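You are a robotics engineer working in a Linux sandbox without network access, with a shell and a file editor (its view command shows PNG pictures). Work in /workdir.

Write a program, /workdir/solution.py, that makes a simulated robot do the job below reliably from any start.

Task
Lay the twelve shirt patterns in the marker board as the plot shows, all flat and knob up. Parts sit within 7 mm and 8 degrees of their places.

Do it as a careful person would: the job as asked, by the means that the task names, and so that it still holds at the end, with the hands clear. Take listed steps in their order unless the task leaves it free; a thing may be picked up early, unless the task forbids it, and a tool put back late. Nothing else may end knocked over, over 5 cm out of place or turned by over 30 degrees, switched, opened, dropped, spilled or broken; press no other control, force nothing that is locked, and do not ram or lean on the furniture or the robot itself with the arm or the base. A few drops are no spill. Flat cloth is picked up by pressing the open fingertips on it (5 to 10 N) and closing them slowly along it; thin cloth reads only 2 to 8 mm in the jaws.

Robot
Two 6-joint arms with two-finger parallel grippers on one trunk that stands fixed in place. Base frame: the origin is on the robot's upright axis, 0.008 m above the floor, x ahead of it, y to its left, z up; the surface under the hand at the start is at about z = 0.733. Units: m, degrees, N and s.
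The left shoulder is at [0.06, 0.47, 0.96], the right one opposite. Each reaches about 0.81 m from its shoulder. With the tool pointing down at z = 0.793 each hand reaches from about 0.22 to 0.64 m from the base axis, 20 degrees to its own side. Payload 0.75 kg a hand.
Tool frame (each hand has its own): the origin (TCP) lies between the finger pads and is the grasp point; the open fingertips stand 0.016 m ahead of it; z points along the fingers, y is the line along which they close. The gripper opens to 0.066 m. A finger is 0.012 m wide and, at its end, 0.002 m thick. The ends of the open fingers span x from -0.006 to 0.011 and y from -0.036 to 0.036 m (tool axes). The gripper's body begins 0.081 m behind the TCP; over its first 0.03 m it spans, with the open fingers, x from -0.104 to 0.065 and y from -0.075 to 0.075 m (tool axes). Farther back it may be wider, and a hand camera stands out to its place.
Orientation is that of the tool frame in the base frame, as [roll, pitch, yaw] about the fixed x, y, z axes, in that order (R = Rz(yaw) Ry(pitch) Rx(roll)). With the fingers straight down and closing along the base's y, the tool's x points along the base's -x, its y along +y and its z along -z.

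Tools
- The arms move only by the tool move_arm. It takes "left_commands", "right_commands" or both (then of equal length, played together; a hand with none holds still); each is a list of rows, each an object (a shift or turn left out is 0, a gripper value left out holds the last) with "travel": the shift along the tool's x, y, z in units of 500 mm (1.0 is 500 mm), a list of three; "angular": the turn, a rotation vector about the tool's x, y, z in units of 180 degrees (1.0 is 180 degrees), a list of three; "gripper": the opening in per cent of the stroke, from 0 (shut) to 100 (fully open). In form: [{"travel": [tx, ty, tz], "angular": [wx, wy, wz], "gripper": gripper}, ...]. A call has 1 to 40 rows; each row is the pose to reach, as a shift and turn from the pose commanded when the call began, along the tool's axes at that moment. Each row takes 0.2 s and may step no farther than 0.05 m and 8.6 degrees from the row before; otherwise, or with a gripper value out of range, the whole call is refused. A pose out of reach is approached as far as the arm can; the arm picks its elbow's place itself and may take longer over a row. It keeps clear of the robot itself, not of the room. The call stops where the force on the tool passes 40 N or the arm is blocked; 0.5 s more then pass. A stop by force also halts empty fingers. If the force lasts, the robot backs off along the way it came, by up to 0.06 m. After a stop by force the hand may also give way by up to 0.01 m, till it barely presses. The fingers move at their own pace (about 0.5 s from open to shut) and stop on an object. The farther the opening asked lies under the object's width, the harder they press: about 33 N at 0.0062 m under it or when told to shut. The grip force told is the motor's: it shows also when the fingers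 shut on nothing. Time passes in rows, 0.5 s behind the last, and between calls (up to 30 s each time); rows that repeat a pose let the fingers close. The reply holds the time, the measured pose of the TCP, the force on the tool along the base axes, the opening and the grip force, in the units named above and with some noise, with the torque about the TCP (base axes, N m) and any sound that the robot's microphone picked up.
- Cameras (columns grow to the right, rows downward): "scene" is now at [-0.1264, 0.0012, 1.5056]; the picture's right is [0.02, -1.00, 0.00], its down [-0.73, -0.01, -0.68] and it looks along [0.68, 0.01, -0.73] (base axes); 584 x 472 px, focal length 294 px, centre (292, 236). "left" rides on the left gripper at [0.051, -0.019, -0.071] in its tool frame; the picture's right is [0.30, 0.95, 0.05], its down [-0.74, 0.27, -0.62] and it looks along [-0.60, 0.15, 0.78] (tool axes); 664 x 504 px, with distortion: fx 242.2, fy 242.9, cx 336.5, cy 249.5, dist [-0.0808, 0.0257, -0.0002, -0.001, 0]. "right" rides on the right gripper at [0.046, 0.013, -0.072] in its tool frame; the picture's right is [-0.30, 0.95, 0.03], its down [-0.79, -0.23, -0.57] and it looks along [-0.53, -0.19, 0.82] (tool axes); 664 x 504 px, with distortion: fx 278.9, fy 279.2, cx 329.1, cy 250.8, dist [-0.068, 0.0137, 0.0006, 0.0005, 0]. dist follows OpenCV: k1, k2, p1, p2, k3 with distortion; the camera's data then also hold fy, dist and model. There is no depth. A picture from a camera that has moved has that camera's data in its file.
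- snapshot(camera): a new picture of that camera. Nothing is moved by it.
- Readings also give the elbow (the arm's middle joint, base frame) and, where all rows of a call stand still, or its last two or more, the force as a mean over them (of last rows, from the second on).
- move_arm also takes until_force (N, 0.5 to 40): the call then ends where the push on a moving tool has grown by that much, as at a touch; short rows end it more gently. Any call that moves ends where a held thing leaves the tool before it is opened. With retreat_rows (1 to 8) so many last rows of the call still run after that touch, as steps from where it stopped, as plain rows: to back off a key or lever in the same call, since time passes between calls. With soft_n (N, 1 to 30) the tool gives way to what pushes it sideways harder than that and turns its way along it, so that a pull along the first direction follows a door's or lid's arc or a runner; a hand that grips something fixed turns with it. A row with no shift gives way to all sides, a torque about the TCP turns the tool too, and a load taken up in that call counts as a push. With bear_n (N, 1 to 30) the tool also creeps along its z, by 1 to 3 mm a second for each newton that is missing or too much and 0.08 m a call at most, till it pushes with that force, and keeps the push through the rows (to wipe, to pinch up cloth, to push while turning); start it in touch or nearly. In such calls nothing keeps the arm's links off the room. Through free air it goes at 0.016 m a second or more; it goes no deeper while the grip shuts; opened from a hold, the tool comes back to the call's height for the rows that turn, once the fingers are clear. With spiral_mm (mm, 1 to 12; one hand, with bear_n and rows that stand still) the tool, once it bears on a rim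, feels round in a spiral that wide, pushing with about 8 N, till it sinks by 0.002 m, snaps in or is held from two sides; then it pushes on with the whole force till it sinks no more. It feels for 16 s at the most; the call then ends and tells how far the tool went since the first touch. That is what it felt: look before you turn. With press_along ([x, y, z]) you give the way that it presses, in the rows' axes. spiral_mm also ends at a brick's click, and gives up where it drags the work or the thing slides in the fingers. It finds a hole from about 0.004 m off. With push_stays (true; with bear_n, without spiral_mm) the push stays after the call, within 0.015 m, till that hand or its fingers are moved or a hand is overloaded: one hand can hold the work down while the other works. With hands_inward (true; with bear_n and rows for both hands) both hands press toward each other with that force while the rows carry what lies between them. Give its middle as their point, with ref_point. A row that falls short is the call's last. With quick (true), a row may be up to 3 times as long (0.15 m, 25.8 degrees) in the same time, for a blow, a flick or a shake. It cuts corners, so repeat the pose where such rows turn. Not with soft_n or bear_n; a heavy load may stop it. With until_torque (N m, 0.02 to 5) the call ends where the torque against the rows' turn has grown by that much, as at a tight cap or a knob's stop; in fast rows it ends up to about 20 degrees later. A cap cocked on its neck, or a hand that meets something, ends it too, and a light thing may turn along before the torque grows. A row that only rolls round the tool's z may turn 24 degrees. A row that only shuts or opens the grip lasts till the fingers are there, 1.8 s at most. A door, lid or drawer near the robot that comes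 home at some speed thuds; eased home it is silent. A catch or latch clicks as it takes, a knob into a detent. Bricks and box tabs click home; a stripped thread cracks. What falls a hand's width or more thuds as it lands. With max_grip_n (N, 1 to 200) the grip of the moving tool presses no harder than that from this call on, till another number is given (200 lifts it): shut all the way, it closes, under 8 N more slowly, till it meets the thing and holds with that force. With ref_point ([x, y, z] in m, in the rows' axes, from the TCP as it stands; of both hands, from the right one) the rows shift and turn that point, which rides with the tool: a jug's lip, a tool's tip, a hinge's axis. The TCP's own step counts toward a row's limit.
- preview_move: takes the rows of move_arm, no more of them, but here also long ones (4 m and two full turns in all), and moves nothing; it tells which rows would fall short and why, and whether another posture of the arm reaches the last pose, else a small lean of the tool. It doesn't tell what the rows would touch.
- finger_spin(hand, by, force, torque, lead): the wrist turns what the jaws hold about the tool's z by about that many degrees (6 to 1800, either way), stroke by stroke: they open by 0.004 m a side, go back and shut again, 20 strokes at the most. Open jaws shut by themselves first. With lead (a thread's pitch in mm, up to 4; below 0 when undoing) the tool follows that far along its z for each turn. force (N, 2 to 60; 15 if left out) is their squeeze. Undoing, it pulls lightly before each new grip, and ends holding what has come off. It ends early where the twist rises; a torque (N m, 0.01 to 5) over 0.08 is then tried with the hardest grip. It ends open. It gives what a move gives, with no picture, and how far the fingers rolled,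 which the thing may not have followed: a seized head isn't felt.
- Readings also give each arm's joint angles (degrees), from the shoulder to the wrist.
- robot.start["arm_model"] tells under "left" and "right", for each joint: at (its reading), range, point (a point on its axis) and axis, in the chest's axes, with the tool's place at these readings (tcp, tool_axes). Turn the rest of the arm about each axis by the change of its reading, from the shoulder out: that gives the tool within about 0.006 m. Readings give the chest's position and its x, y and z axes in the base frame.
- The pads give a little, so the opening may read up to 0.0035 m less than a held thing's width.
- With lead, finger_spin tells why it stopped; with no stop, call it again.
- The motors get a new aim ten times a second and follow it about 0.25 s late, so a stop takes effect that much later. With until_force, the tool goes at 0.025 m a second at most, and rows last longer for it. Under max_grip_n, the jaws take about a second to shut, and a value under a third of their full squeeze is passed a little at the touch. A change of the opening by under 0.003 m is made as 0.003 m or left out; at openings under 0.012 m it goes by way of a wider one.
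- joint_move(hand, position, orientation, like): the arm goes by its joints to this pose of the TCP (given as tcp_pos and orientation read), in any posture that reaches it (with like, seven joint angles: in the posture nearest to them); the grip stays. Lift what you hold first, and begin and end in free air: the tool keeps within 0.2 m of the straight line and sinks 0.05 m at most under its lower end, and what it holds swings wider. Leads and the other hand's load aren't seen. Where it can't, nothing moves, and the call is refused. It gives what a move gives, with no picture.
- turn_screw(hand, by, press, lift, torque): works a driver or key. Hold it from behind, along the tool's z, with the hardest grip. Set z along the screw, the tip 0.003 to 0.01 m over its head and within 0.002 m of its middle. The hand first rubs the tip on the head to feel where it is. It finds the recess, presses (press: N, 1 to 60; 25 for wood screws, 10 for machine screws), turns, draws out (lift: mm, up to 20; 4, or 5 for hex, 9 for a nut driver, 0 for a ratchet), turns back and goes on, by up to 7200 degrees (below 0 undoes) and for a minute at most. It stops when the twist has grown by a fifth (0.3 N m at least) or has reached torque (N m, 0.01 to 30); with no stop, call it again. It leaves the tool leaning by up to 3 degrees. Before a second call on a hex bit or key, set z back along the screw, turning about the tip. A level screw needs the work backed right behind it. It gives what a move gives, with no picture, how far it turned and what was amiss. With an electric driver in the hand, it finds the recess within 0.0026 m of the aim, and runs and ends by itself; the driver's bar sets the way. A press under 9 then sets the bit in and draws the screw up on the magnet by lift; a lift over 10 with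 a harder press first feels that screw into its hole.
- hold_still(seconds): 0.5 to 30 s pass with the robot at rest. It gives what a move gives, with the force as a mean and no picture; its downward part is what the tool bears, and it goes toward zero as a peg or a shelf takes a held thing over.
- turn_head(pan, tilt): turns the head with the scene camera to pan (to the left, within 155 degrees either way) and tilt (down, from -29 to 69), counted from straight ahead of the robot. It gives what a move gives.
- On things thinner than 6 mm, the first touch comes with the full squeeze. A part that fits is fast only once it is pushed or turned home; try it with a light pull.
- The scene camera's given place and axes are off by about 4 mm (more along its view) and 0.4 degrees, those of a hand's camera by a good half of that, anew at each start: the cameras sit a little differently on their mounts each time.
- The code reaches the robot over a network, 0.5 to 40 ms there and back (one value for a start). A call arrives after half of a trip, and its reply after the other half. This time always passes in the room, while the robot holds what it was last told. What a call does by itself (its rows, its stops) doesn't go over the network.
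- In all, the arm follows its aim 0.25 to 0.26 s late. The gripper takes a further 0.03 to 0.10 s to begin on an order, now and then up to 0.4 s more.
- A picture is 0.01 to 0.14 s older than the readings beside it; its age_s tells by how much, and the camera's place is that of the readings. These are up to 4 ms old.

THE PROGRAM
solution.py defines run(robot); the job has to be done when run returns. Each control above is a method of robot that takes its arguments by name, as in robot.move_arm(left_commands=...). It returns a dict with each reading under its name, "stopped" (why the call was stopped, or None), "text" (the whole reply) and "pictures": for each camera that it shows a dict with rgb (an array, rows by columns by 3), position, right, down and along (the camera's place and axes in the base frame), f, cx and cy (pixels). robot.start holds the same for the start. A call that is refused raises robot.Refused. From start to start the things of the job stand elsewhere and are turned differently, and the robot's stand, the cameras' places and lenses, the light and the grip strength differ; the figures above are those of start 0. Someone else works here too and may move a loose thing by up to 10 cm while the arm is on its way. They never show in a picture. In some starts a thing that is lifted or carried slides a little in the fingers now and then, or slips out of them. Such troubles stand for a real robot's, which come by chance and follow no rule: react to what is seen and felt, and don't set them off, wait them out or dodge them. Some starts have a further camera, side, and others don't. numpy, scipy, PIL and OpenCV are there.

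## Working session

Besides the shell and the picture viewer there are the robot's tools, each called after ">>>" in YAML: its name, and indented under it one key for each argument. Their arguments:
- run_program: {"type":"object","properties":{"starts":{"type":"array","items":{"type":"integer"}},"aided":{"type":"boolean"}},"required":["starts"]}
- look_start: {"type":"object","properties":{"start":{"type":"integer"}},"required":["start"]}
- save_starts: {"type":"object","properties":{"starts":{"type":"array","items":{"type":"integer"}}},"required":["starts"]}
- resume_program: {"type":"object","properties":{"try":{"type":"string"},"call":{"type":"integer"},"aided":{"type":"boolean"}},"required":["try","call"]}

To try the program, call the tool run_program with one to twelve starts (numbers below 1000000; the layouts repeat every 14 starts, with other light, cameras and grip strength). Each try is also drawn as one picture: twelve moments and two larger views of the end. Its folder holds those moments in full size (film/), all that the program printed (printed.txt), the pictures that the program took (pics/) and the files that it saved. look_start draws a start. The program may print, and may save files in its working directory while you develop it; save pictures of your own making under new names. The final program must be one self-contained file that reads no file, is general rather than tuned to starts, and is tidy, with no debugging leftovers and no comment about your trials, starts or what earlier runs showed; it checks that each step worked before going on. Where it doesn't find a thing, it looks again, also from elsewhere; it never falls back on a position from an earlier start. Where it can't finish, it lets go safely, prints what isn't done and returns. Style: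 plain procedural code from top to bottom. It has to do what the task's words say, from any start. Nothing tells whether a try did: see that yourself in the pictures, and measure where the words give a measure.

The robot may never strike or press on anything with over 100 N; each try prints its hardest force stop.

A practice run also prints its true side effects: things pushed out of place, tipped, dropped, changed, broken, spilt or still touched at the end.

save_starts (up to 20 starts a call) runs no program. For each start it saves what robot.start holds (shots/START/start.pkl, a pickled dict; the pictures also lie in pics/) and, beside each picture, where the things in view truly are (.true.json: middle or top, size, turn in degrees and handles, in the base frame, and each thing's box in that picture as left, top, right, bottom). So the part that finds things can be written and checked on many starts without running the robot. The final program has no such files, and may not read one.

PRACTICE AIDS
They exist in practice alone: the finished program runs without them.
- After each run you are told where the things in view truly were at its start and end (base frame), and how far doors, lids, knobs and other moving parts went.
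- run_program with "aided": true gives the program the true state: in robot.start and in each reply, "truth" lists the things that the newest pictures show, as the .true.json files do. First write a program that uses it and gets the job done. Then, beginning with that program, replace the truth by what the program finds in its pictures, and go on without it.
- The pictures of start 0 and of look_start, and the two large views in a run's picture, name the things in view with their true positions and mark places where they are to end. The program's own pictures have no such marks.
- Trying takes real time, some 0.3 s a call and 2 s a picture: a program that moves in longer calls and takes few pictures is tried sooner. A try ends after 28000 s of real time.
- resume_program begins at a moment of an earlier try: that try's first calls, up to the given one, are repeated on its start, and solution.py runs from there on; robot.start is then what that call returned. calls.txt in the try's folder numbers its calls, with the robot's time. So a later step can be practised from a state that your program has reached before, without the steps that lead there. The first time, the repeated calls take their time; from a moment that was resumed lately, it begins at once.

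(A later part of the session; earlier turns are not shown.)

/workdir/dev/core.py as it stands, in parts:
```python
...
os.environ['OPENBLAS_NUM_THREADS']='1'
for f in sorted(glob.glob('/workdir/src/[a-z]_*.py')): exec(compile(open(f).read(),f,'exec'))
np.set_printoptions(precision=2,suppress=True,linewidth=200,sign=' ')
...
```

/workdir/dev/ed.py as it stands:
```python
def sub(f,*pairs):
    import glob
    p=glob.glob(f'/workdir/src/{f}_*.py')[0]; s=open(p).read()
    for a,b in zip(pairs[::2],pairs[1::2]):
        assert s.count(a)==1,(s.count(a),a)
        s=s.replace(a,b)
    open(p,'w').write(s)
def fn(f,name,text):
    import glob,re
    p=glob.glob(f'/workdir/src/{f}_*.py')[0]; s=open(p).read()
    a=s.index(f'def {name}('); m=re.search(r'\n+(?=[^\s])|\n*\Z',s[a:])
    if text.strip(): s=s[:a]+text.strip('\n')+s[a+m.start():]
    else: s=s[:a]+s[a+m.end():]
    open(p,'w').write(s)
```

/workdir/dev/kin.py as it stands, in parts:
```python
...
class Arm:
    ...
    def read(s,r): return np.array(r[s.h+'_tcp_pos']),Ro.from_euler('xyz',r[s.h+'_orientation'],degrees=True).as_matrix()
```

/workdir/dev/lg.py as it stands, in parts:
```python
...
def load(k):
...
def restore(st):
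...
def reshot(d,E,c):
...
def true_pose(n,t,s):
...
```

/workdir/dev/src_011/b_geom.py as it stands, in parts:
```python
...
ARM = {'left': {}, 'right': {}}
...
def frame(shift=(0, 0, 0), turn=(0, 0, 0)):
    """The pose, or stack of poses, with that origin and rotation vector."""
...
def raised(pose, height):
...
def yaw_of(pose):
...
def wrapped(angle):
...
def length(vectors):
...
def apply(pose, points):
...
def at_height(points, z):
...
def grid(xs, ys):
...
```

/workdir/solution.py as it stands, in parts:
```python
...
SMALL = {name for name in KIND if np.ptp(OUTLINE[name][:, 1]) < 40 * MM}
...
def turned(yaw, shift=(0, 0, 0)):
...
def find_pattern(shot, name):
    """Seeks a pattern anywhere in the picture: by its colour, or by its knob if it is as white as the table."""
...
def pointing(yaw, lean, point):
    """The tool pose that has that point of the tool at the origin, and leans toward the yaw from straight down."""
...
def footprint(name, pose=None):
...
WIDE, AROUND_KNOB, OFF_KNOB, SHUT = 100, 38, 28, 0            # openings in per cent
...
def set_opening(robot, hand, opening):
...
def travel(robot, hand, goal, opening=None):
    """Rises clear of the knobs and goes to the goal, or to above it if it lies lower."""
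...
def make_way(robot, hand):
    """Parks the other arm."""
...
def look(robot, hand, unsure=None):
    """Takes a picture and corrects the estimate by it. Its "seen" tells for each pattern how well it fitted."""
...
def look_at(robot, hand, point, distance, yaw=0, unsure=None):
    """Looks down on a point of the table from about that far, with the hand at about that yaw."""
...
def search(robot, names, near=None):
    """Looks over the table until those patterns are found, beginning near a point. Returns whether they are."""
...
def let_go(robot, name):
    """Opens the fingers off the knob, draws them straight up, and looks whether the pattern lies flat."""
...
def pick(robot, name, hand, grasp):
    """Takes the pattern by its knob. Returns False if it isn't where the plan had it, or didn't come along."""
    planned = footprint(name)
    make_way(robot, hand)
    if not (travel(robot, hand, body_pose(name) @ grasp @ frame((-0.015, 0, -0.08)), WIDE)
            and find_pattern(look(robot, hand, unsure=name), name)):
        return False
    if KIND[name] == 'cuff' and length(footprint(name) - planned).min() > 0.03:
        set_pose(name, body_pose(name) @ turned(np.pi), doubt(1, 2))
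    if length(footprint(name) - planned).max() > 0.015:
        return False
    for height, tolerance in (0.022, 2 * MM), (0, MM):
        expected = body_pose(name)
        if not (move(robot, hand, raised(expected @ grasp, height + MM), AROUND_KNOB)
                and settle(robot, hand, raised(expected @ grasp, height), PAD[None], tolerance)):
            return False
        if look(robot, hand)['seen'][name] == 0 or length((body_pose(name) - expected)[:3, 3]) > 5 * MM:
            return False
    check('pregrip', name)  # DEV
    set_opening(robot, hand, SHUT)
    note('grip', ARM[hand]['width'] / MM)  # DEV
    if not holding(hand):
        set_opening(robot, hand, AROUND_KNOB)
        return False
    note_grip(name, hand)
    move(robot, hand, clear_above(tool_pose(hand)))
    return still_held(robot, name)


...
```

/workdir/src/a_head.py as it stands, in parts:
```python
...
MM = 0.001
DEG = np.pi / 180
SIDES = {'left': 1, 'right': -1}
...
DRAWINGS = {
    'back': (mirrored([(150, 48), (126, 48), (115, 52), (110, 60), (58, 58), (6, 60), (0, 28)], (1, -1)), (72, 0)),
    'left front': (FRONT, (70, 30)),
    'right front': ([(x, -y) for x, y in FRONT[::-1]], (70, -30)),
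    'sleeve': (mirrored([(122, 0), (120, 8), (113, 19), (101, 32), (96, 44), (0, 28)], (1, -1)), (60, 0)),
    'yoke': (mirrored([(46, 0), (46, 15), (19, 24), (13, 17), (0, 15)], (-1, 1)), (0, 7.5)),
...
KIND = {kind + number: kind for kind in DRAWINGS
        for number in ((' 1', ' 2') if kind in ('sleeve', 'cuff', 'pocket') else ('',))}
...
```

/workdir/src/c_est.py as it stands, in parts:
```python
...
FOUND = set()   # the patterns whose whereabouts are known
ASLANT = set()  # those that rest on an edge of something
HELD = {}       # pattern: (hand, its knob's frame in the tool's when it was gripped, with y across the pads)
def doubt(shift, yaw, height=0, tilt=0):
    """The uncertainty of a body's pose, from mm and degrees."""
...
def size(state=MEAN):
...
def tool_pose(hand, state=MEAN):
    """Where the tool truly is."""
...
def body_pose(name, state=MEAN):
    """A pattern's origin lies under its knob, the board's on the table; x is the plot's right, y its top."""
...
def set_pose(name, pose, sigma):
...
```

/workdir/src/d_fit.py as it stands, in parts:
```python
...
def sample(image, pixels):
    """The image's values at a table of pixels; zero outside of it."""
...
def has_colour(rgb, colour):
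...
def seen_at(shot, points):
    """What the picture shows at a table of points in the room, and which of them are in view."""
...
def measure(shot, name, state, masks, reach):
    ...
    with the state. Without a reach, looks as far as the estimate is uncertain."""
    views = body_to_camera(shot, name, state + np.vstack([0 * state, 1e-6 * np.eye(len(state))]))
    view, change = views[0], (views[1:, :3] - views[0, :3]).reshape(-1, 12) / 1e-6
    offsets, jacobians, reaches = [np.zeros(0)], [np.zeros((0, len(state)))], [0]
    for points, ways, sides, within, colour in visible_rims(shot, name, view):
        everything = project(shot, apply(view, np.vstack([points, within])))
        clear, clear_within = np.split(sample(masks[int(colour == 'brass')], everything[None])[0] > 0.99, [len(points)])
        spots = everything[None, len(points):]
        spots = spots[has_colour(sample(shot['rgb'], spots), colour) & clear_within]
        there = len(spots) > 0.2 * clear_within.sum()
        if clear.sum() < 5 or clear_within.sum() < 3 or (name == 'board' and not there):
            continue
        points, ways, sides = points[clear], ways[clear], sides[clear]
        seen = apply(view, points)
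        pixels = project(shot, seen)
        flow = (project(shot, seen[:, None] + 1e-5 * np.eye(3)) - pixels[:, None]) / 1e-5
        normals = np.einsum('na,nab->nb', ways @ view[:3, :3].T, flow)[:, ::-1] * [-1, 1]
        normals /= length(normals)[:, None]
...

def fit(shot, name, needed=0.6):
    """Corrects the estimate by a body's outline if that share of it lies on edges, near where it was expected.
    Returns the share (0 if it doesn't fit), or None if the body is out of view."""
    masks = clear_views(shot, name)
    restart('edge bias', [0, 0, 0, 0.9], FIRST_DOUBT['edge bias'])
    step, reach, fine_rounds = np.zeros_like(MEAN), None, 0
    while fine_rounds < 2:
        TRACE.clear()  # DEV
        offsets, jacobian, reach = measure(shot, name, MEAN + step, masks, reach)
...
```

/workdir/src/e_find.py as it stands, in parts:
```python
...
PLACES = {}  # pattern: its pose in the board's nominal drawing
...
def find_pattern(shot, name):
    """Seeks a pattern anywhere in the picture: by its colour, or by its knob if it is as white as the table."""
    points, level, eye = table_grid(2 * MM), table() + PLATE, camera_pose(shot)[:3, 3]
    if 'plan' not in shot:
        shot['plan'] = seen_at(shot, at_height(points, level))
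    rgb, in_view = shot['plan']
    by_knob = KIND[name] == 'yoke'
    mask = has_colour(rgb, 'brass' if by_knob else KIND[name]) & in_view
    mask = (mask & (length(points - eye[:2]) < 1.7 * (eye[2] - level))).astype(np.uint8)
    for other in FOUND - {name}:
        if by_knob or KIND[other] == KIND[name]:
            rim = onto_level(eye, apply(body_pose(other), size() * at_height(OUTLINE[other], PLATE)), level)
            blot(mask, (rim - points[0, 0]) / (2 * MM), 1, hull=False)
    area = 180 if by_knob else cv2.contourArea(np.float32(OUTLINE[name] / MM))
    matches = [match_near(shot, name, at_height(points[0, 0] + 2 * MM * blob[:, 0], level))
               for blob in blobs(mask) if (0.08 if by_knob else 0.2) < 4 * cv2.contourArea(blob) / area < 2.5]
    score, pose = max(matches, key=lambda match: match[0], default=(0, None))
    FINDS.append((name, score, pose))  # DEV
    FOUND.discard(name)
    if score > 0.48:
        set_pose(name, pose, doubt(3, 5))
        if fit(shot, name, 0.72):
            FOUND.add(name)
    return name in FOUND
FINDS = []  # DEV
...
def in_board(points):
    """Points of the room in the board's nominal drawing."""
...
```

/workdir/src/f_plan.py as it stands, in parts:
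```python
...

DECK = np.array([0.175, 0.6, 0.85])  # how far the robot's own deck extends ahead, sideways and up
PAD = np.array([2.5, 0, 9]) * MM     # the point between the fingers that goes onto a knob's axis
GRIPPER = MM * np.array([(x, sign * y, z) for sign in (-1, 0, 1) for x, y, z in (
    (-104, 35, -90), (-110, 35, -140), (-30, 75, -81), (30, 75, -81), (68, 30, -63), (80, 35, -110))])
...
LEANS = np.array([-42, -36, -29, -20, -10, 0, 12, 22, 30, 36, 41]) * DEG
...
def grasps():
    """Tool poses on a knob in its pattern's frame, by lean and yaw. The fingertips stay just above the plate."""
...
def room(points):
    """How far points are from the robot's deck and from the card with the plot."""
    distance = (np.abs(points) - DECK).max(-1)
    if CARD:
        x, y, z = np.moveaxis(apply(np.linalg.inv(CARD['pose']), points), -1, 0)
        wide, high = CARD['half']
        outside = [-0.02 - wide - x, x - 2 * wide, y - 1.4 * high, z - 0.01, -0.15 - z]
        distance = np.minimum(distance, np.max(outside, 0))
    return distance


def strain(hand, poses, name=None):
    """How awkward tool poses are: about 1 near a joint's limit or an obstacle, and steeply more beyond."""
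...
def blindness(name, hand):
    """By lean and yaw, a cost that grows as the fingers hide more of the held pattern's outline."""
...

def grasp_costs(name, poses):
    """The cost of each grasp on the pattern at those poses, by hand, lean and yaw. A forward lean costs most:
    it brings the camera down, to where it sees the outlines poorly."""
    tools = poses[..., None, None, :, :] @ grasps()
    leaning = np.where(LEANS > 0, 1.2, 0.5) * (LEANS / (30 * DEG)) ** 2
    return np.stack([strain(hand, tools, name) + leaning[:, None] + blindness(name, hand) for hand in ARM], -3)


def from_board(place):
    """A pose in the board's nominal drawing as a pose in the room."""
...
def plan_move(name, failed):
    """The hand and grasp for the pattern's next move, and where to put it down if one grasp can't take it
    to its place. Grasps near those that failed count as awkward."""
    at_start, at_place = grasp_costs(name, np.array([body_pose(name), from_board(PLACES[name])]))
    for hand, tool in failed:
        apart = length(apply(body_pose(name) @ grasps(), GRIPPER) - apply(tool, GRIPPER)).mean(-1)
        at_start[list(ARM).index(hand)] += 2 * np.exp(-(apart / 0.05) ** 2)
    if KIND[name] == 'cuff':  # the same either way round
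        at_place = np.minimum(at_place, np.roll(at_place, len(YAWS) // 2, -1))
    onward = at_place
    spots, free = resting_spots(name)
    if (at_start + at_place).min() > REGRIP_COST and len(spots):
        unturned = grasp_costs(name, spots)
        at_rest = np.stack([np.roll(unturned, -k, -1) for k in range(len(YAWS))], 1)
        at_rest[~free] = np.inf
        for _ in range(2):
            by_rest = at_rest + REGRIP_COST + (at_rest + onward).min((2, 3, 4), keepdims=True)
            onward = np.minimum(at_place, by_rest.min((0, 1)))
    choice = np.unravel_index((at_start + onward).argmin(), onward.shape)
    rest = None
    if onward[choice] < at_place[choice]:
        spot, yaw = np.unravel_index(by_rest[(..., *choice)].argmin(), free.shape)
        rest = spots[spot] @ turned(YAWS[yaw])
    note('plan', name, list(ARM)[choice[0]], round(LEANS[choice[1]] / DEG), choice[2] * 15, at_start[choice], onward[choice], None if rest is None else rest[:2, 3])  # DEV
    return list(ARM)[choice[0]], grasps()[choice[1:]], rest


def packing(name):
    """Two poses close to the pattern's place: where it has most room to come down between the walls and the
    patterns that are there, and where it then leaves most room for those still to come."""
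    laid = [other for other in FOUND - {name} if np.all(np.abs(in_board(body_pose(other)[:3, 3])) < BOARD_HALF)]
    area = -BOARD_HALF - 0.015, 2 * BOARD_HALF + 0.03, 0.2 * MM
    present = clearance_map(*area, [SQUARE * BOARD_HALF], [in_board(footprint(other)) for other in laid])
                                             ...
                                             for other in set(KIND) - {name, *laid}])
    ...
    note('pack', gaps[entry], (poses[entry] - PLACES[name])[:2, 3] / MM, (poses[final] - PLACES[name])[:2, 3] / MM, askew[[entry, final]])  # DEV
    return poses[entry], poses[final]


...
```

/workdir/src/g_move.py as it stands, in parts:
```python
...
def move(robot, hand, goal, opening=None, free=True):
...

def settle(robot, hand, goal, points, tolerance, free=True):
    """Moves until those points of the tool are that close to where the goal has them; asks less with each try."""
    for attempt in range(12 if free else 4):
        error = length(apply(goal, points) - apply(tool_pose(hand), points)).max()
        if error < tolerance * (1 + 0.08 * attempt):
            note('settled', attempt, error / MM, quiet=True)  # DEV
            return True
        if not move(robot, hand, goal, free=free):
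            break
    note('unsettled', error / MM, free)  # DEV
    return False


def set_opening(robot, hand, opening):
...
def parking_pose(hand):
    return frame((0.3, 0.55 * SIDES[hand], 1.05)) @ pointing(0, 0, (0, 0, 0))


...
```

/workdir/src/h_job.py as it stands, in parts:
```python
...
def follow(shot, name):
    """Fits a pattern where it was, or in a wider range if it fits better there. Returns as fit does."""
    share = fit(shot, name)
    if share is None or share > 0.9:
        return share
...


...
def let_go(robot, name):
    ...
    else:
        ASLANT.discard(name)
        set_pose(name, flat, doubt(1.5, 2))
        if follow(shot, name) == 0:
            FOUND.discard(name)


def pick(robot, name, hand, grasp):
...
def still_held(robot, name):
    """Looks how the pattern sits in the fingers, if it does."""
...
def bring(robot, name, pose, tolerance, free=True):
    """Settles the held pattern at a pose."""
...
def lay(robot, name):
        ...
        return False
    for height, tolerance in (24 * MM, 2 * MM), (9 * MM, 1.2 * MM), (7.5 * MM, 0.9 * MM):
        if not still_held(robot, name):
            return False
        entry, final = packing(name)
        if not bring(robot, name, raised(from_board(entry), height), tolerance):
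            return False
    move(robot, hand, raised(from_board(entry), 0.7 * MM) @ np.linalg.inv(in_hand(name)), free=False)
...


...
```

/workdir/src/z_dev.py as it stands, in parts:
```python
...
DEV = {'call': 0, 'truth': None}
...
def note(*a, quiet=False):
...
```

View /workdir/dev/a.png

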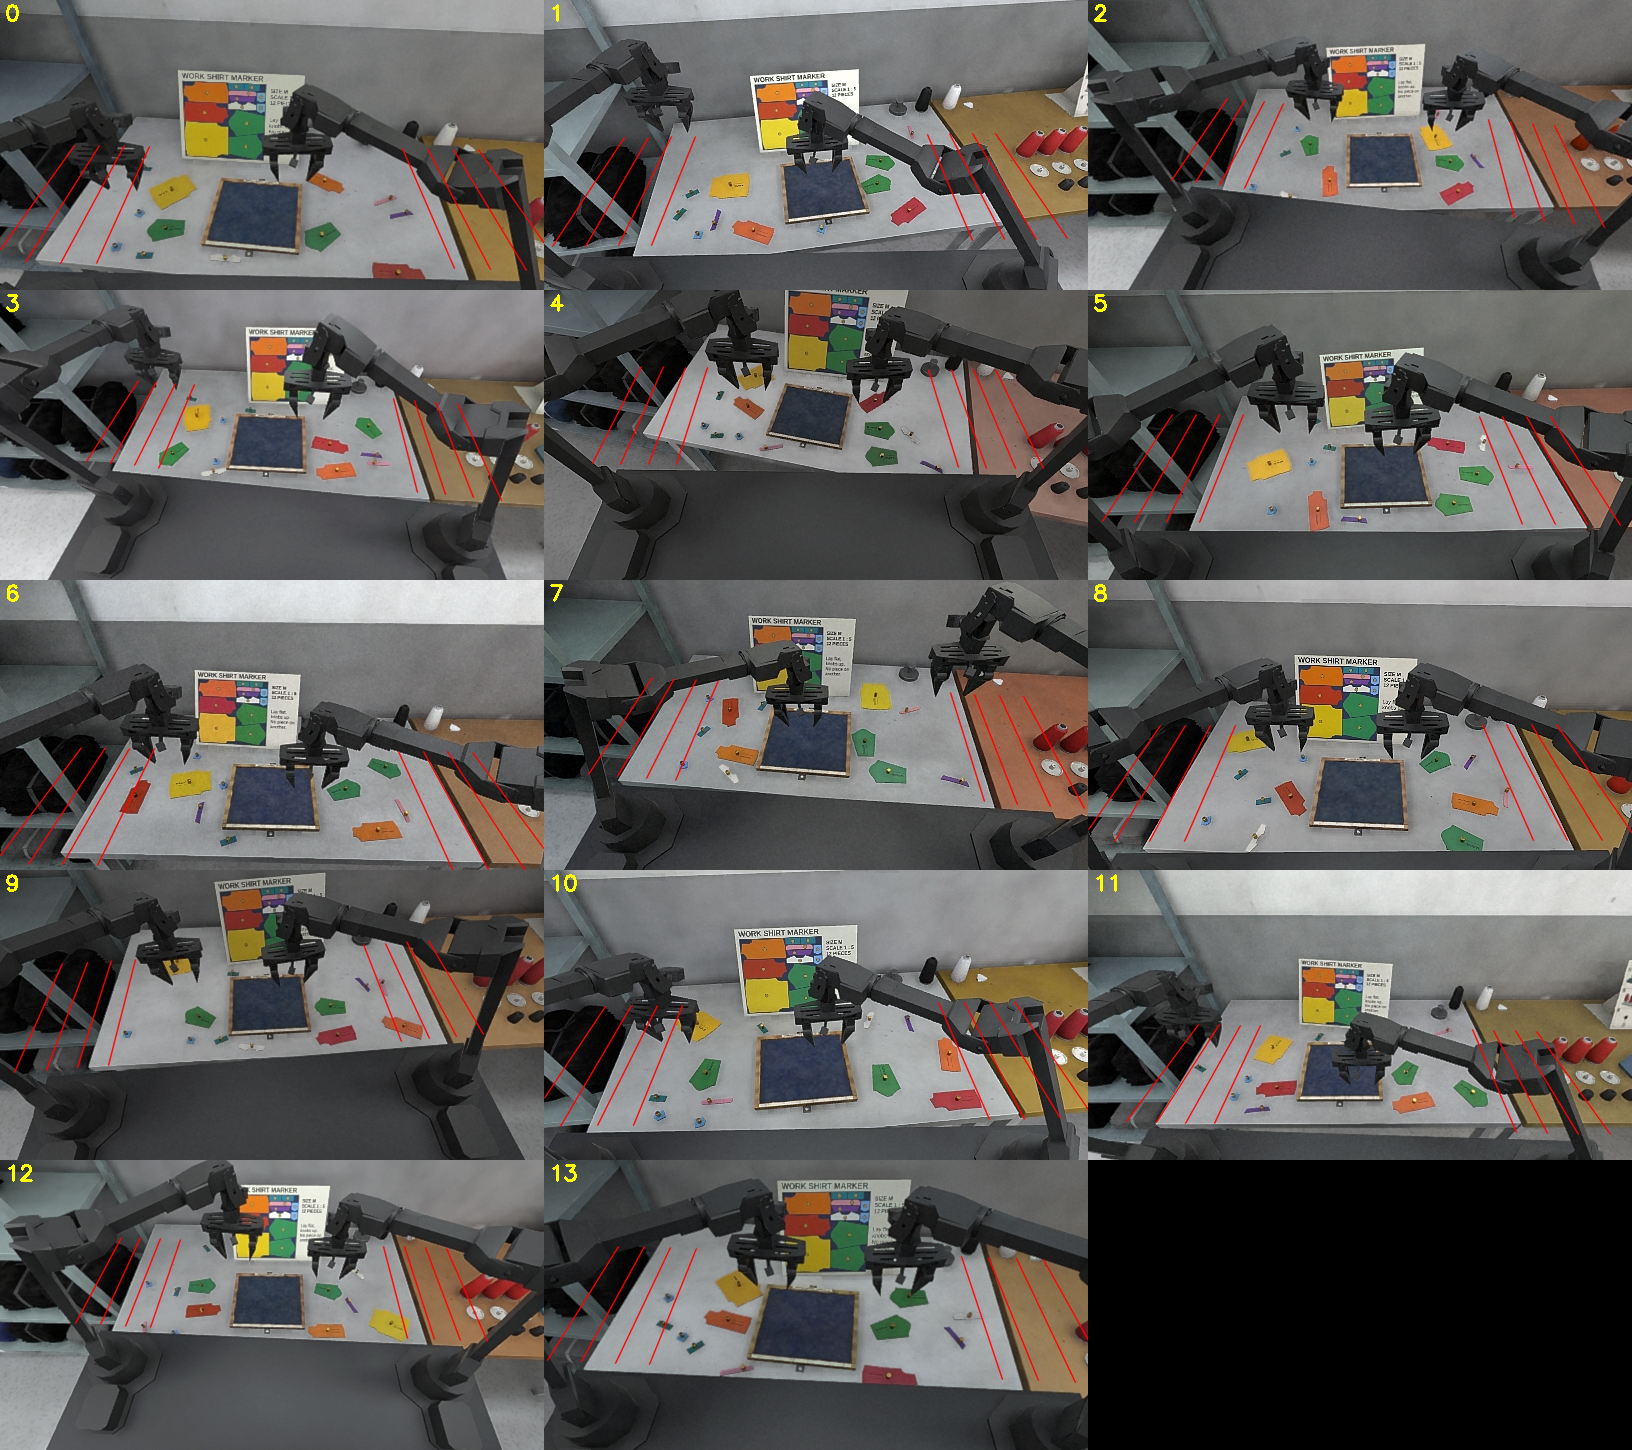

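```bash
cd /workdir/dev && cat > v3.py <<'E'
from lg import *
ims=[];side=[]
for r in ['011_start1','012_start4','012_start5','012_start11']:
    d,E=load(r); c=[e[1] for e in E if e[0]=='call' and e[2]=='snapshot'][-1]
    shot=reshot(d,E,c); B=body_pose('board'); print(r,B[:3,3],yaw_of(B)/DEG,size())
    for t in [e for e in E if e[0]=='call'][-1][4]['truth']:
        if 'pattern' not in t['name']: print('   ',t['name'],in_board(np.array(t['centre']))*size(),t['size'])
    g=grid(np.arange(-1.0,1.0,.0025),np.arange(.7,-.3,-.0025))
    im=seen_at(shot,apply(B,at_height(g,0)))[0][...,::-1].clip(0,255).astype('u1').copy()
    for x in(-.7,-.6,.6,.7): cv2.line(im,(int((x+1)/.0025),0),(int((x+1)/.0025),400),(0,0,255))
    for y in(-.2,0,.2,.4): cv2.line(im,(0,int((.7-y)/.0025)),(800,int((.7-y)/.0025)),(0,0,255))
    g=np.roll(at_height(grid(np.arange(-.3,.7,.0025),np.arange(.6,-.4,-.0025)),-.7),1,-1)
    s=seen_at(shot,apply(B,g))[0][...,::-1].clip(0,255).astype('u1').copy()
    cv2.line(s,(120,0),(120,400),(0,0,255));cv2.line(s,(0,240),(400,240),(0,0,255))
    ims.append(np.hstack([im[:400],s[:400]]))
cv2.imwrite('a.png',np.vstack(ims))
E
python3 v3.py
```

```text
011_start1 [ 0.47 -0.04  0.73] -83.2116771109457 0.9279604656247181
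012_start4 [ 0.47  0.02  0.73] -101.95311140290728 0.9410605040667828
    overlock thread cone [ 0.84  0.06] [0.058, 0.058, 0.11]
    cone dish [ 0.84 -0.04] [0.064, 0.064, 0.018]
    overlock thread cone [ 0.93  0.06] [0.058, 0.058, 0.11]
012_start5 [ 0.44 -0.07  0.74] -88.18863011522097 0.9597965477926201
012_start11 [ 0.49  0.09  0.73] -88.78271166104318 0.9979215553546682
    cone dish [ 0.84 -0.03] [0.063, 0.063, 0.019]
    overlock thread cone [ 0.83  0.06] [0.064, 0.064, 0.119]
```

View /workdir/dev/a.png

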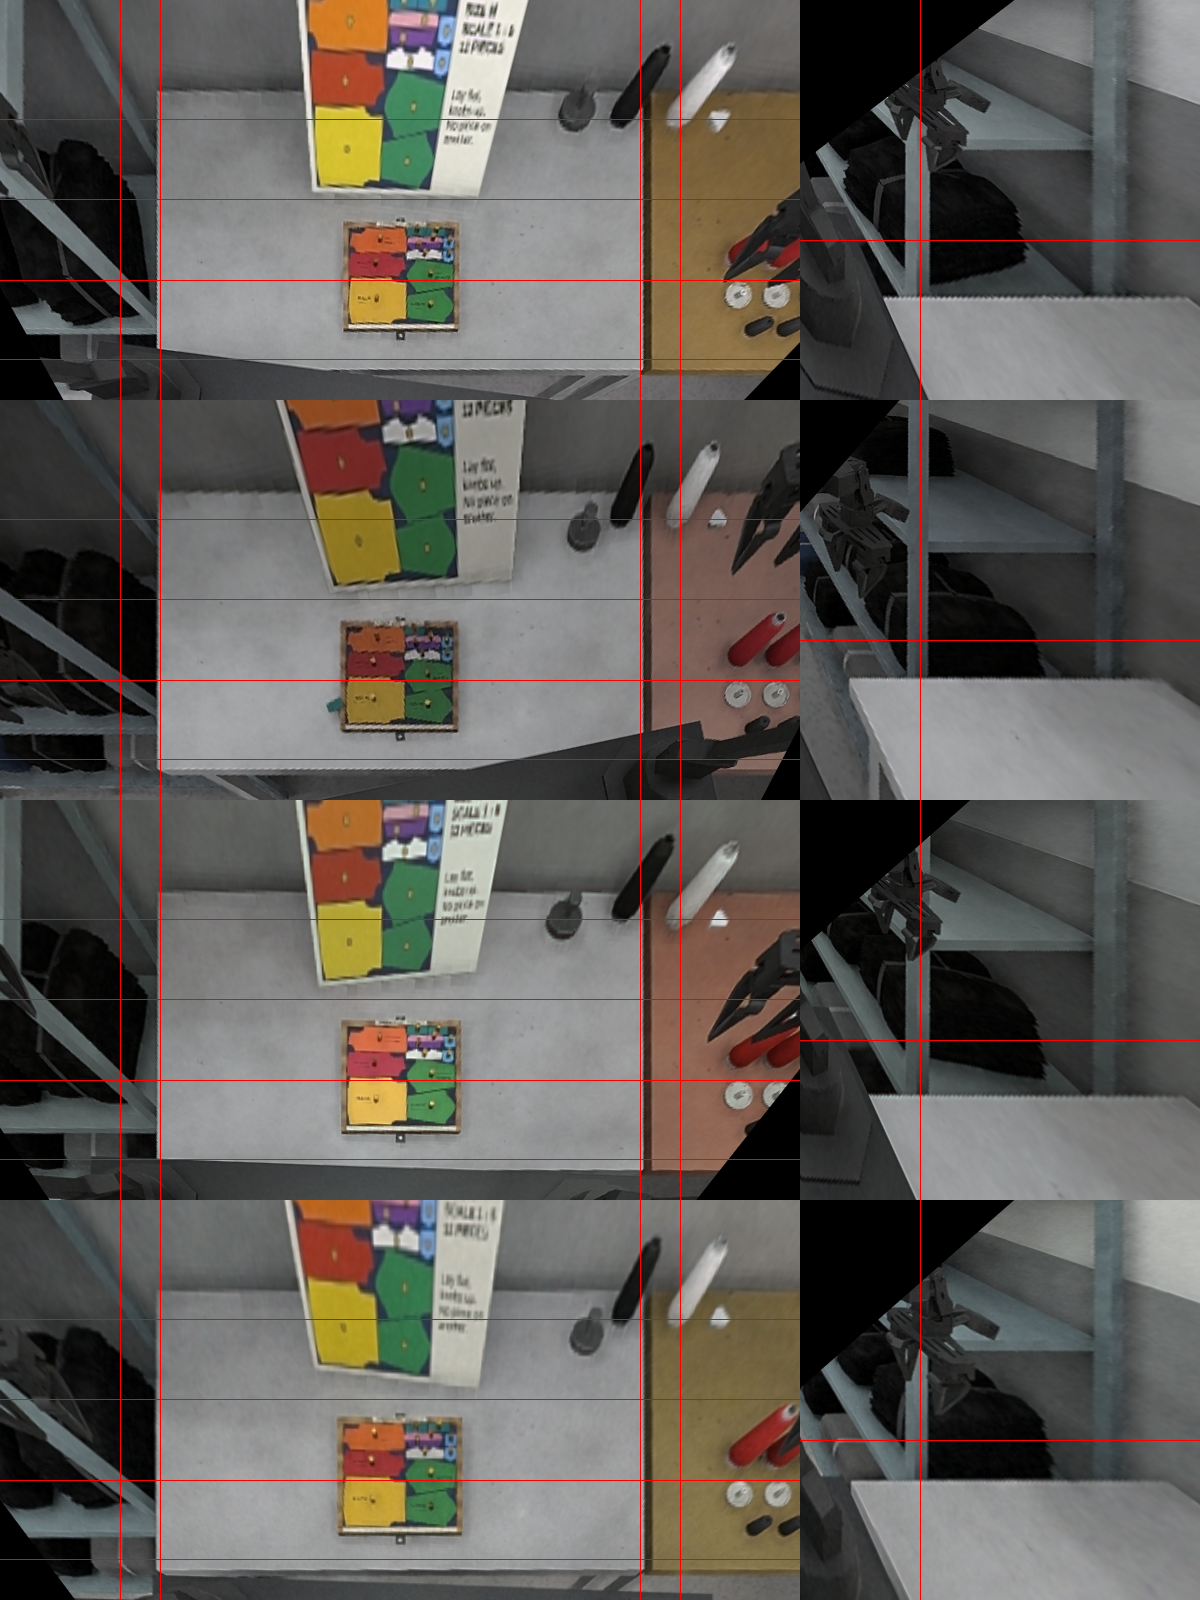

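```bash
cd /workdir/dev && cp -r ../src src_012 && cat > v4.py <<'E'
from lg import *
rows=[]
for r in ['012_start%d'%s for s in (4,5,6,7,11)]:
    d,E=load(r); T=None; cam=None
    T0=E[0][2]['truth']
    for e in E:
        if e[0]=='call' and e[2]=='snapshot': T=e[4]['truth']
        if e[0]=='fits':
            restore(e[4])
            for n,score,pose in e[3]:
                if pose is None or np.shape(pose)!=(4,4) or score<.48: continue
                k=KIND[n].replace('left ','').replace('right ','')+' pattern'
                c=[true_pose(n,t,size()) for t in T+T0 if t['name']==k and t['tilt']<5]
                q=min(c,key=lambda q:length((q-pose)[:2,3])); dy=wrapped(yaw_of(pose)-yaw_of(q))
                if 'cuff' in n: dy=wrapped(2*dy)/2
                f=[f for f in e[2] if f[0]==n]
                rows.append((r,e[1],n,score,f[-1][1] if f else None,length((q-pose)[:2,3])/MM,dy/DEG,len(e[3])>12))
for r in rows:
    if r[5]>14 or abs(r[6])>15 or (r[4] is not None and r[4]<.88) or (r[4] is None and r[3]<.8): print(*map(fmt,r))
print(len(rows))
E
python3 v4.py
```

```text
012_start4 32 yoke 0.51 0.73 310.92 -138.50 True
012_start4 32 collar 0.69 0.80 3.13 1.00 True
012_start4 32 cuff 1 0.70 None 2.70 -1.00 True
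012_start4 32 cuff 2 0.70 None 2.70 -1.00 True
012_start4 32 pocket 1 0.63 None 4.66 0.50 True
012_start4 32 pocket 2 0.63 None 4.66 0.50 True
012_start4 34 cuff 1 0.60 0.87 5.29 -1.00 False
012_start4 36 pocket 1 0.71 0.90 2.92 -180.00 False
012_start4 36 pocket 2 0.63 None 1.05 -1.00 False
012_start4 60 cuff 1 0.54 0.64 195.83 0.00 False
012_start4 62 cuff 1 0.66 0.95 198.41 -3.50 False
012_start4 66 cuff 1 0.53 0.62 194.42 -1.00 False
012_start4 68 cuff 1 0.65 0.99 198.10 -4.00 False
012_start4 72 cuff 1 0.52 0.64 193.15 1.00 False
012_start4 74 cuff 1 0.65 0.99 198.38 -3.00 False
012_start4 78 cuff 1 0.53 0.60 194.47 -1.00 False
012_start4 80 cuff 1 0.65 0.98 198.97 -2.00 False
012_start4 82 cuff 1 0.58 0.51 192.66 -11.50 False
012_start4 84 cuff 1 0.51 0.62 195.67 1.00 False
012_start4 86 cuff 1 0.66 0.98 198.79 -3.00 False
012_start4 88 cuff 1 0.66 0.65 196.36 -7.00 False
012_start4 90 cuff 1 0.52 0.58 195.13 -0.50 False
012_start4 92 cuff 1 0.64 0.99 198.99 -2.00 False
012_start4 94 cuff 1 0.57 0.43 192.43 -12.00 False
012_start4 454 yoke 0.54 0.46 321.37 -138.50 False
012_start4 738 cuff 1 0.50 0.62 195.86 1.00 False
012_start4 740 cuff 1 0.65 0.98 199.10 -2.50 False
012_start4 744 cuff 1 0.52 0.63 193.35 1.00 False
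012_start4 746 cuff 1 0.67 0.99 198.96 -4.00 False
012_start4 748 cuff 1 0.52 0.46 193.16 -6.50 False
012_start4 750 cuff 1 0.54 0.66 194.90 1.00 False
012_start4 752 cuff 1 0.64 0.94 198.76 -3.00 False
012_start4 756 cuff 1 0.51 0.65 195.27 1.00 False
012_start4 758 cuff 1 0.65 0.99 198.89 -2.00 False
012_start4 760 cuff 1 0.49 0.23 201.87 73.50 False
012_start4 766 cuff 1 0.67 0.97 197.51 -5.50 False
012_start4 770 cuff 1 0.52 0.62 192.82 1.00 False
012_start4 772 cuff 1 0.65 0.98 198.80 -3.00 False
012_start4 774 cuff 1 0.56 0.63 200.11 -5.50 False
012_start4 776 cuff 1 0.51 0.59 193.18 1.00 False
012_start4 778 cuff 1 0.66 0.97 198.94 -2.00 False
012_start4 782 cuff 1 0.53 0.69 193.27 1.00 False
012_start4 784 cuff 1 0.66 0.97 198.94 -2.00 False
012_start4 792 cuff 1 0.52 0.62 195.39 -0.50 False
012_start4 794 cuff 1 0.65 1.00 198.67 -3.50 False
012_start4 798 cuff 1 0.53 0.62 194.53 -1.00 False
012_start4 800 cuff 1 0.65 0.98 198.73 -3.00 False
012_start4 802 cuff 1 0.53 0.47 197.12 -6.00 False
012_start4 808 cuff 1 0.67 0.97 198.57 -4.00 False
012_start4 812 cuff 1 0.51 0.66 195.01 0.00 False
012_start4 814 cuff 1 0.66 0.98 198.80 -3.00 False
012_start4 816 cuff 1 0.49 0.23 201.95 76.00 False
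012_start4 820 cuff 1 0.64 0.99 199.07 1.00 False
012_start4 822 cuff 1 0.55 0.62 200.25 -5.50 False
012_start4 824 cuff 1 0.52 0.66 193.17 1.00 False
012_start4 826 cuff 1 0.65 0.99 198.44 -4.00 False
012_start4 830 cuff 1 0.52 0.68 192.82 1.00 False
012_start4 832 cuff 1 0.65 1.00 198.92 -2.00 False
012_start4 838 cuff 1 0.65 0.99 198.92 -4.00 False
012_start5 32 collar 0.80 0.84 4.12 -0.50 True
012_start5 32 pocket 1 0.58 None 1.27 -98.00 True
012_start5 32 pocket 2 0.58 None 1.27 -98.00 True
012_start5 618 left front 0.83 0.84 7.48 0.00 False
012_start6 32 cuff 2 0.58 None 9.73 3.00 True
012_start6 34 pocket 1 0.71 None 9.21 1.50 False
012_start6 34 pocket 2 0.71 None 9.21 1.50 False
012_start6 36 pocket 1 0.50 None 7.24 3.00 False
012_start6 36 pocket 2 0.50 None 7.24 3.00 False
012_start6 551 sleeve 2 0.95 1.00 14.30 1.00 False
012_start7 32 collar 0.74 0.69 3.09 -0.50 True
012_start7 32 cuff 1 0.66 None 12.46 -1.50 True
012_start7 32 cuff 2 0.66 None 12.46 -1.50 True
012_start7 32 pocket 1 0.57 None 13.26 -106.00 True
012_start7 32 pocket 2 0.57 None 13.26 -106.00 True
012_start7 38 pocket 2 0.60 1.00 14.54 -4.50 False
012_start7 162 pocket 2 0.81 1.00 14.18 -2.00 False
012_start11 32 collar 0.76 0.65 5.03 -1.50 True
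012_start11 32 cuff 1 0.74 None 9.87 -2.00 True
012_start11 32 cuff 2 0.74 None 9.87 -2.00 True
012_start11 32 pocket 1 0.58 None 6.81 -3.00 True
012_start11 32 pocket 2 0.58 None 6.81 -3.00 True
012_start11 34 cuff 1 0.60 0.86 8.48 2.50 False
012_start11 384 collar 0.57 0.57 40.63 -179.50 False
012_start11 756 sleeve 2 0.89 0.53 5.13 -0.50 False
012_start11 758 sleeve 2 0.84 0.79 7.10 -0.50 False
012_start11 1118 cuff 1 0.80 0.85 5.48 -1.00 False
249
```

```bash
cd /workdir/dev && python3 - <<'E'
from ed import *
sub('d', """        spots = spots[has_colour(sample(shot['rgb'], spots), colour) & clear_within]
""","""        shade = 2 if colour in DRAWINGS else 1  # the hand's shadow may lie on a plate
        spots = spots[has_colour(shade * sample(shot['rgb'], spots), colour) & clear_within]
""")
sub('e', """    if score > 0.48:
        set_pose(name, pose, doubt(3, 5))
        if fit(shot, name, 0.72):
            FOUND.add(name)
""","""    ASLANT.discard(name)
    if score > 0.55:
        set_pose(name, pose, doubt(3, 5))
        if fit(shot, name, 0.72) != 0:
            FOUND.add(name)
""")
sub('f', """DECK = np.array([0.175, 0.6, 0.85])  # how far the robot's own deck extends ahead, sideways and up
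""","""DECK = np.array([0.175, 0.6, 0.85])  # how far the robot's own deck extends ahead, sideways and up
AISLE = 0.67                         # how far the room is free to either side of the board's middle
""",
'''    """How far points are from the robot's deck and from the card with the plot."""
    distance = (np.abs(points) - DECK).max(-1)
''','''    """How far points are from the robot's deck, the furniture beside the table and the card with the plot."""
    distance = np.minimum((np.abs(points) - DECK).max(-1), AISLE - size() * np.abs(in_board(points)[..., 0]))
''',
"def grasp_costs(name, poses):", "def grasp_costs(name, poses, failed):",
'''    it brings the camera down, to where it sees the outlines poorly."""
    tools = poses[..., None, None, :, :] @ grasps()
    leaning = np.where(LEANS > 0, 1.2, 0.5) * (LEANS / (30 * DEG)) ** 2
    return np.stack([strain(hand, tools, name) + leaning[:, None] + blindness(name, hand) for hand in ARM], -3)
''','''    it brings the camera down, to where it sees the outlines poorly."""
    tools = poses[..., None, None, :, :] @ grasps()
    leaning = np.where(LEANS > 0, 1.2, 0.5) * (LEANS / (30 * DEG)) ** 2
    return np.stack([strain(hand, tools, name) + leaning[:, None] + blindness(name, hand)
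                     + mistrust(hand, tools, failed) for hand in ARM], -3)
''',
"def grasp_costs(", '''def mistrust(hand, tools, failed):
    """A cost for tool poses near those at which that hand has failed."""
    return sum(2 * np.exp(-(length(apply(tools, GRIPPER) - apply(tool, GRIPPER)).mean(-1) / 0.05) ** 2)
               for other, tool in failed if other == hand)


def grasp_costs(''',
'''    to its place. Grasps near those that failed count as awkward."""
    at_start, at_place = grasp_costs(name, np.array([body_pose(name), from_board(PLACES[name])]))
    for hand, tool in failed:
        apart = length(apply(body_pose(name) @ grasps(), GRIPPER) - apply(tool, GRIPPER)).mean(-1)
        at_start[list(ARM).index(hand)] += 2 * np.exp(-(apart / 0.05) ** 2)
''','''    to its place."""
    at_start, at_place = grasp_costs(name, np.array([body_pose(name), from_board(PLACES[name])]), failed)
''',
"grasp_costs(name, spots)","grasp_costs(name, spots, failed)",
'''    """Two poses close to the pattern's place: where it has most room to come down between the walls and the
    patterns that are there, and where it then leaves most room for those still to come."""
''','''    """Two poses close to the pattern's place: where it has most room to come down between the walls and the
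    patterns that are there, and where it then leaves most room for those still to come; and the first one's gap."""
''',
"    return poses[entry], poses[final]\n","    return poses[entry], poses[final], gaps[entry] * MM\n")
sub('g', "frame((0.3, 0.55 * SIDES[hand], 1.05))","frame((0.29, 0.47 * SIDES[hand], 1.05))")
fn('g','settle','''
def settle(robot, hand, goal, points, tolerance, free=True):
    """Moves until those points of the tool are that close to where the goal has them; asks less with each try.
    Returns whether they are at least roughly there."""
    def error():
        return length((apply(goal, points) - apply(tool_pose(hand), points)) * [1, 1, 0.7]).max()

    for attempt in range(12 if free else 3):
        if error() < tolerance * (1 + 0.1 * attempt) or not move(robot, hand, goal, free=free):
            break
    note('settled', attempt, error() / MM, free, quiet=error() < 2 * MM)  # DEV
    return error() < 4 * MM
''')
sub('h', "    share = fit(shot, name)\n","    share = fit(shot, name, 0.6 if name in HELD else 0.7)\n",
'''    for height, tolerance in (24 * MM, 2 * MM), (9 * MM, 1.2 * MM), (7.5 * MM, 0.9 * MM):
        if not still_held(robot, name):
            return False
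        entry, final = packing(name)
        if not bring(robot, name, raised(from_board(entry), height), tolerance):
''','''    for height, tolerance in (24 * MM, 2 * MM), (9 * MM, 1.2 * MM), (7.5 * MM, 0.85 * MM):
        if not still_held(robot, name):
            return False
        entry, final, gap = packing(name)
        if not bring(robot, name, raised(from_board(entry), height), max(tolerance, 0.35 * gap)):
''')
sub('d',"def fit(shot, name, needed=0.6):","def fit(shot, name, needed):")
E
grep -n "fit(" ../src/[a-h]*.py; python3 lg.py 012_start11 show 384 181; python3 lg.py 012_start11 380 386 1 | cut -c1-200
```

```text
../src/d_fit.py:202:def fit(shot, name, needed):
../src/e_find.py:45:            if fit(shot, 'board', 0.5):
../src/e_find.py:92:        if fit(shot, name, 0.72) != 0:
../src/h_job.py:6:    share = fit(shot, name, 0.6 if name in HELD else 0.7)
../src/h_job.py:11:    better = fit(shot, name, max(0.72, share + 0.1))
../src/h_job.py:22:    shot['seen'] = {'board': fit(shot, 'board', 0.7)}
../src/h_job.py:52:        fingers = fit(shot, hand, 0.7) or fingers
380 flat collar stand 0.25 0.65 1.00 0.99
380 laid collar stand err [3.08 -6.22 -1.06] -0.6 tilt 0/0.0 z [0.74, 0.76] off [2.22 2.14] 0.2
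380 plan collar left -29 210 0.60 0.81 None
380 route 0.31
380  fits boad:100/14 back:100/2 cold:98/2 cuf2:97/1 poc1:100/2 poc2:100/1 cold:98/0
382 route 0.13
384 FAILED collar False False False
384 route 0.04
384  fits boad:99/1 left:100/22 cuf1:97/0 colr:57/0 find collar:56
386 plan collar left -29 255 0.92 0.83 None
386 route 0.28
386  fits back:96/2 left:96/1 colr:100/2 find collar:74
```

View /workdir/dev/a.png

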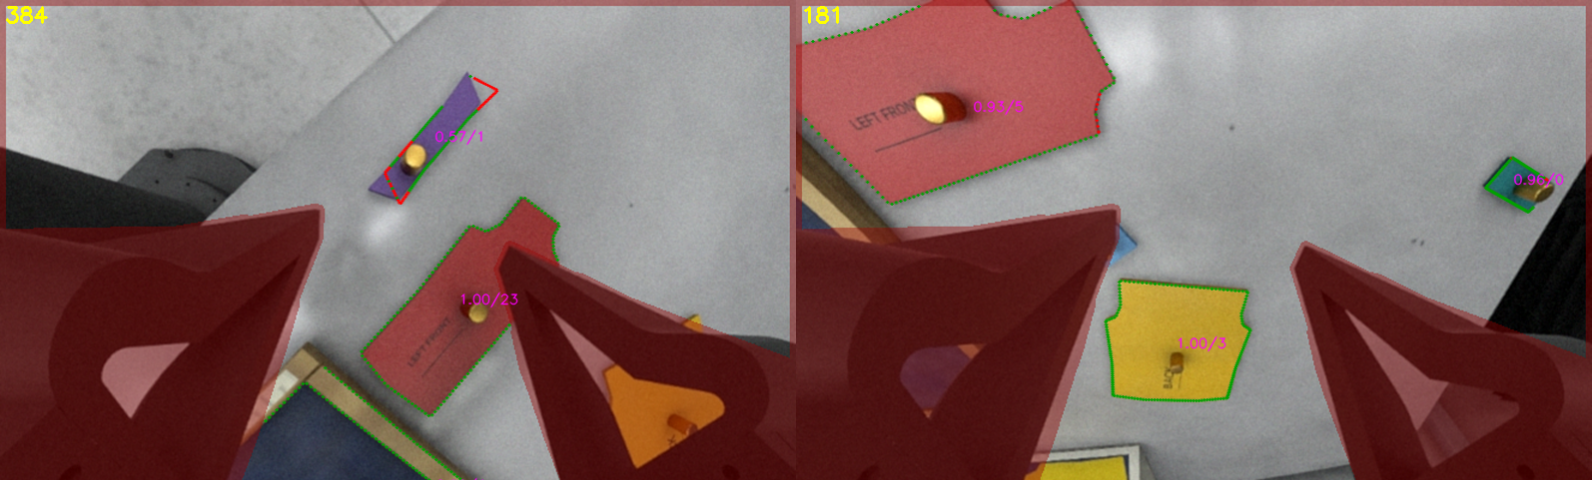

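```bash
cd /workdir/dev && python3 - <<'E'
from ed import *
sub('h', '''    planned = footprint(name)
    make_way(robot, hand)
    if not (travel(robot, hand, body_pose(name) @ grasp @ frame((-0.015, 0, -0.08)), WIDE)
            and find_pattern(look(robot, hand, unsure=name), name)):
''','''    planned, tool = footprint(name), body_pose(name) @ grasp
    lookout = raised(tool, 0.08) if tool[2, 0] > 0.1 else tool @ frame((-0.015, 0, -0.08))
    make_way(robot, hand)
    if not (travel(robot, hand, lookout, WIDE) and find_pattern(look(robot, hand, unsure=name), name)):
''')
E
python3 -c "
from core import *
print(pointing(0,-30*DEG,(0,0,0)))"
cat > x_topple.py <<'E'


RNG = np.random.default_rng()
def handle(robot, name):
    if name in DEV or name in ('sleeve 2', 'left front', 'back'): return
    DEV[name] = 1
    edge = name not in SMALL or RNG.random() < 0.25
    for attempt in range(3):
        if not search(robot, [name], body_pose(name)[:2, 3]): return
        cost = grasp_costs(name, body_pose(name), [])
        if edge:
            side = np.sign(in_board(body_pose(name)[:3, 3])[0])
            goals = np.array([from_board(turned(RNG.random() * 7, [side * (0.146 + RNG.normal() * 0.008), RNG.uniform(-.12, .06), 0])) for _ in range(6)])
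            cost = cost + grasp_costs(name, goals, [])
            k, h, l, y = np.unravel_index(cost.argmin(), cost.shape)
            goal = goals[k] @ grasps()[l, y]
        else:
            cost = cost + cost[:, ::-1] + 20 * (np.abs(LEANS[:, None]) < 35 * DEG) + RNG.random(cost.shape) * 2
            h, l, y = np.unravel_index(cost.argmin(), cost.shape)
            goal = body_pose(name) @ grasps()[-1 - l, y]
        hand = list(ARM)[h]
        if pick(robot, name, hand, grasps()[l, y]): break
        if name in HELD: let_go(robot, name)
    else: return
    travel(robot, hand, goal if edge else raised(goal, 0.07))
    point = body_pose(name)[:2, 3]
    del HELD[name]; FOUND.discard(name)
    set_opening(robot, hand, OFF_KNOB)
    note('dropped', name, point, edge)
    for yaw in -135, -45, 45, 135:
        look_at(robot, hand, point, 0.11, yaw * DEG)
        note('view', name)
def inspect(robot): pass
E
cat > build.py <<'E'
import glob,sys,re
final=len(sys.argv)>1 and sys.argv[1]=='final'
s=''.join(open(f).read() for f in sorted(glob.glob('/workdir/src/[a-y]_*.py' if final else '/workdir/src/[a-z]_*.py')))
if final: s=re.sub(r'\n{4,}','\n\n\n',''.join(l for l in s.splitlines(True) if not l.rstrip().endswith('# DEV')))
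else: s+=''.join(open(f).read() for f in sys.argv[1:])
compile(s,'s','exec'); open('/workdir/solution.py','w').write(s); print(len(s.splitlines()),'lines')
E
python3 build.py x_topple.py
```

```text
[[-0.87  0.   -0.5   0.  ]
 [ 0.    1.    0.    0.  ]
 [ 0.5   0.   -0.87  0.  ]
 [ 0.    0.    0.    1.  ]]
1398 lines
```

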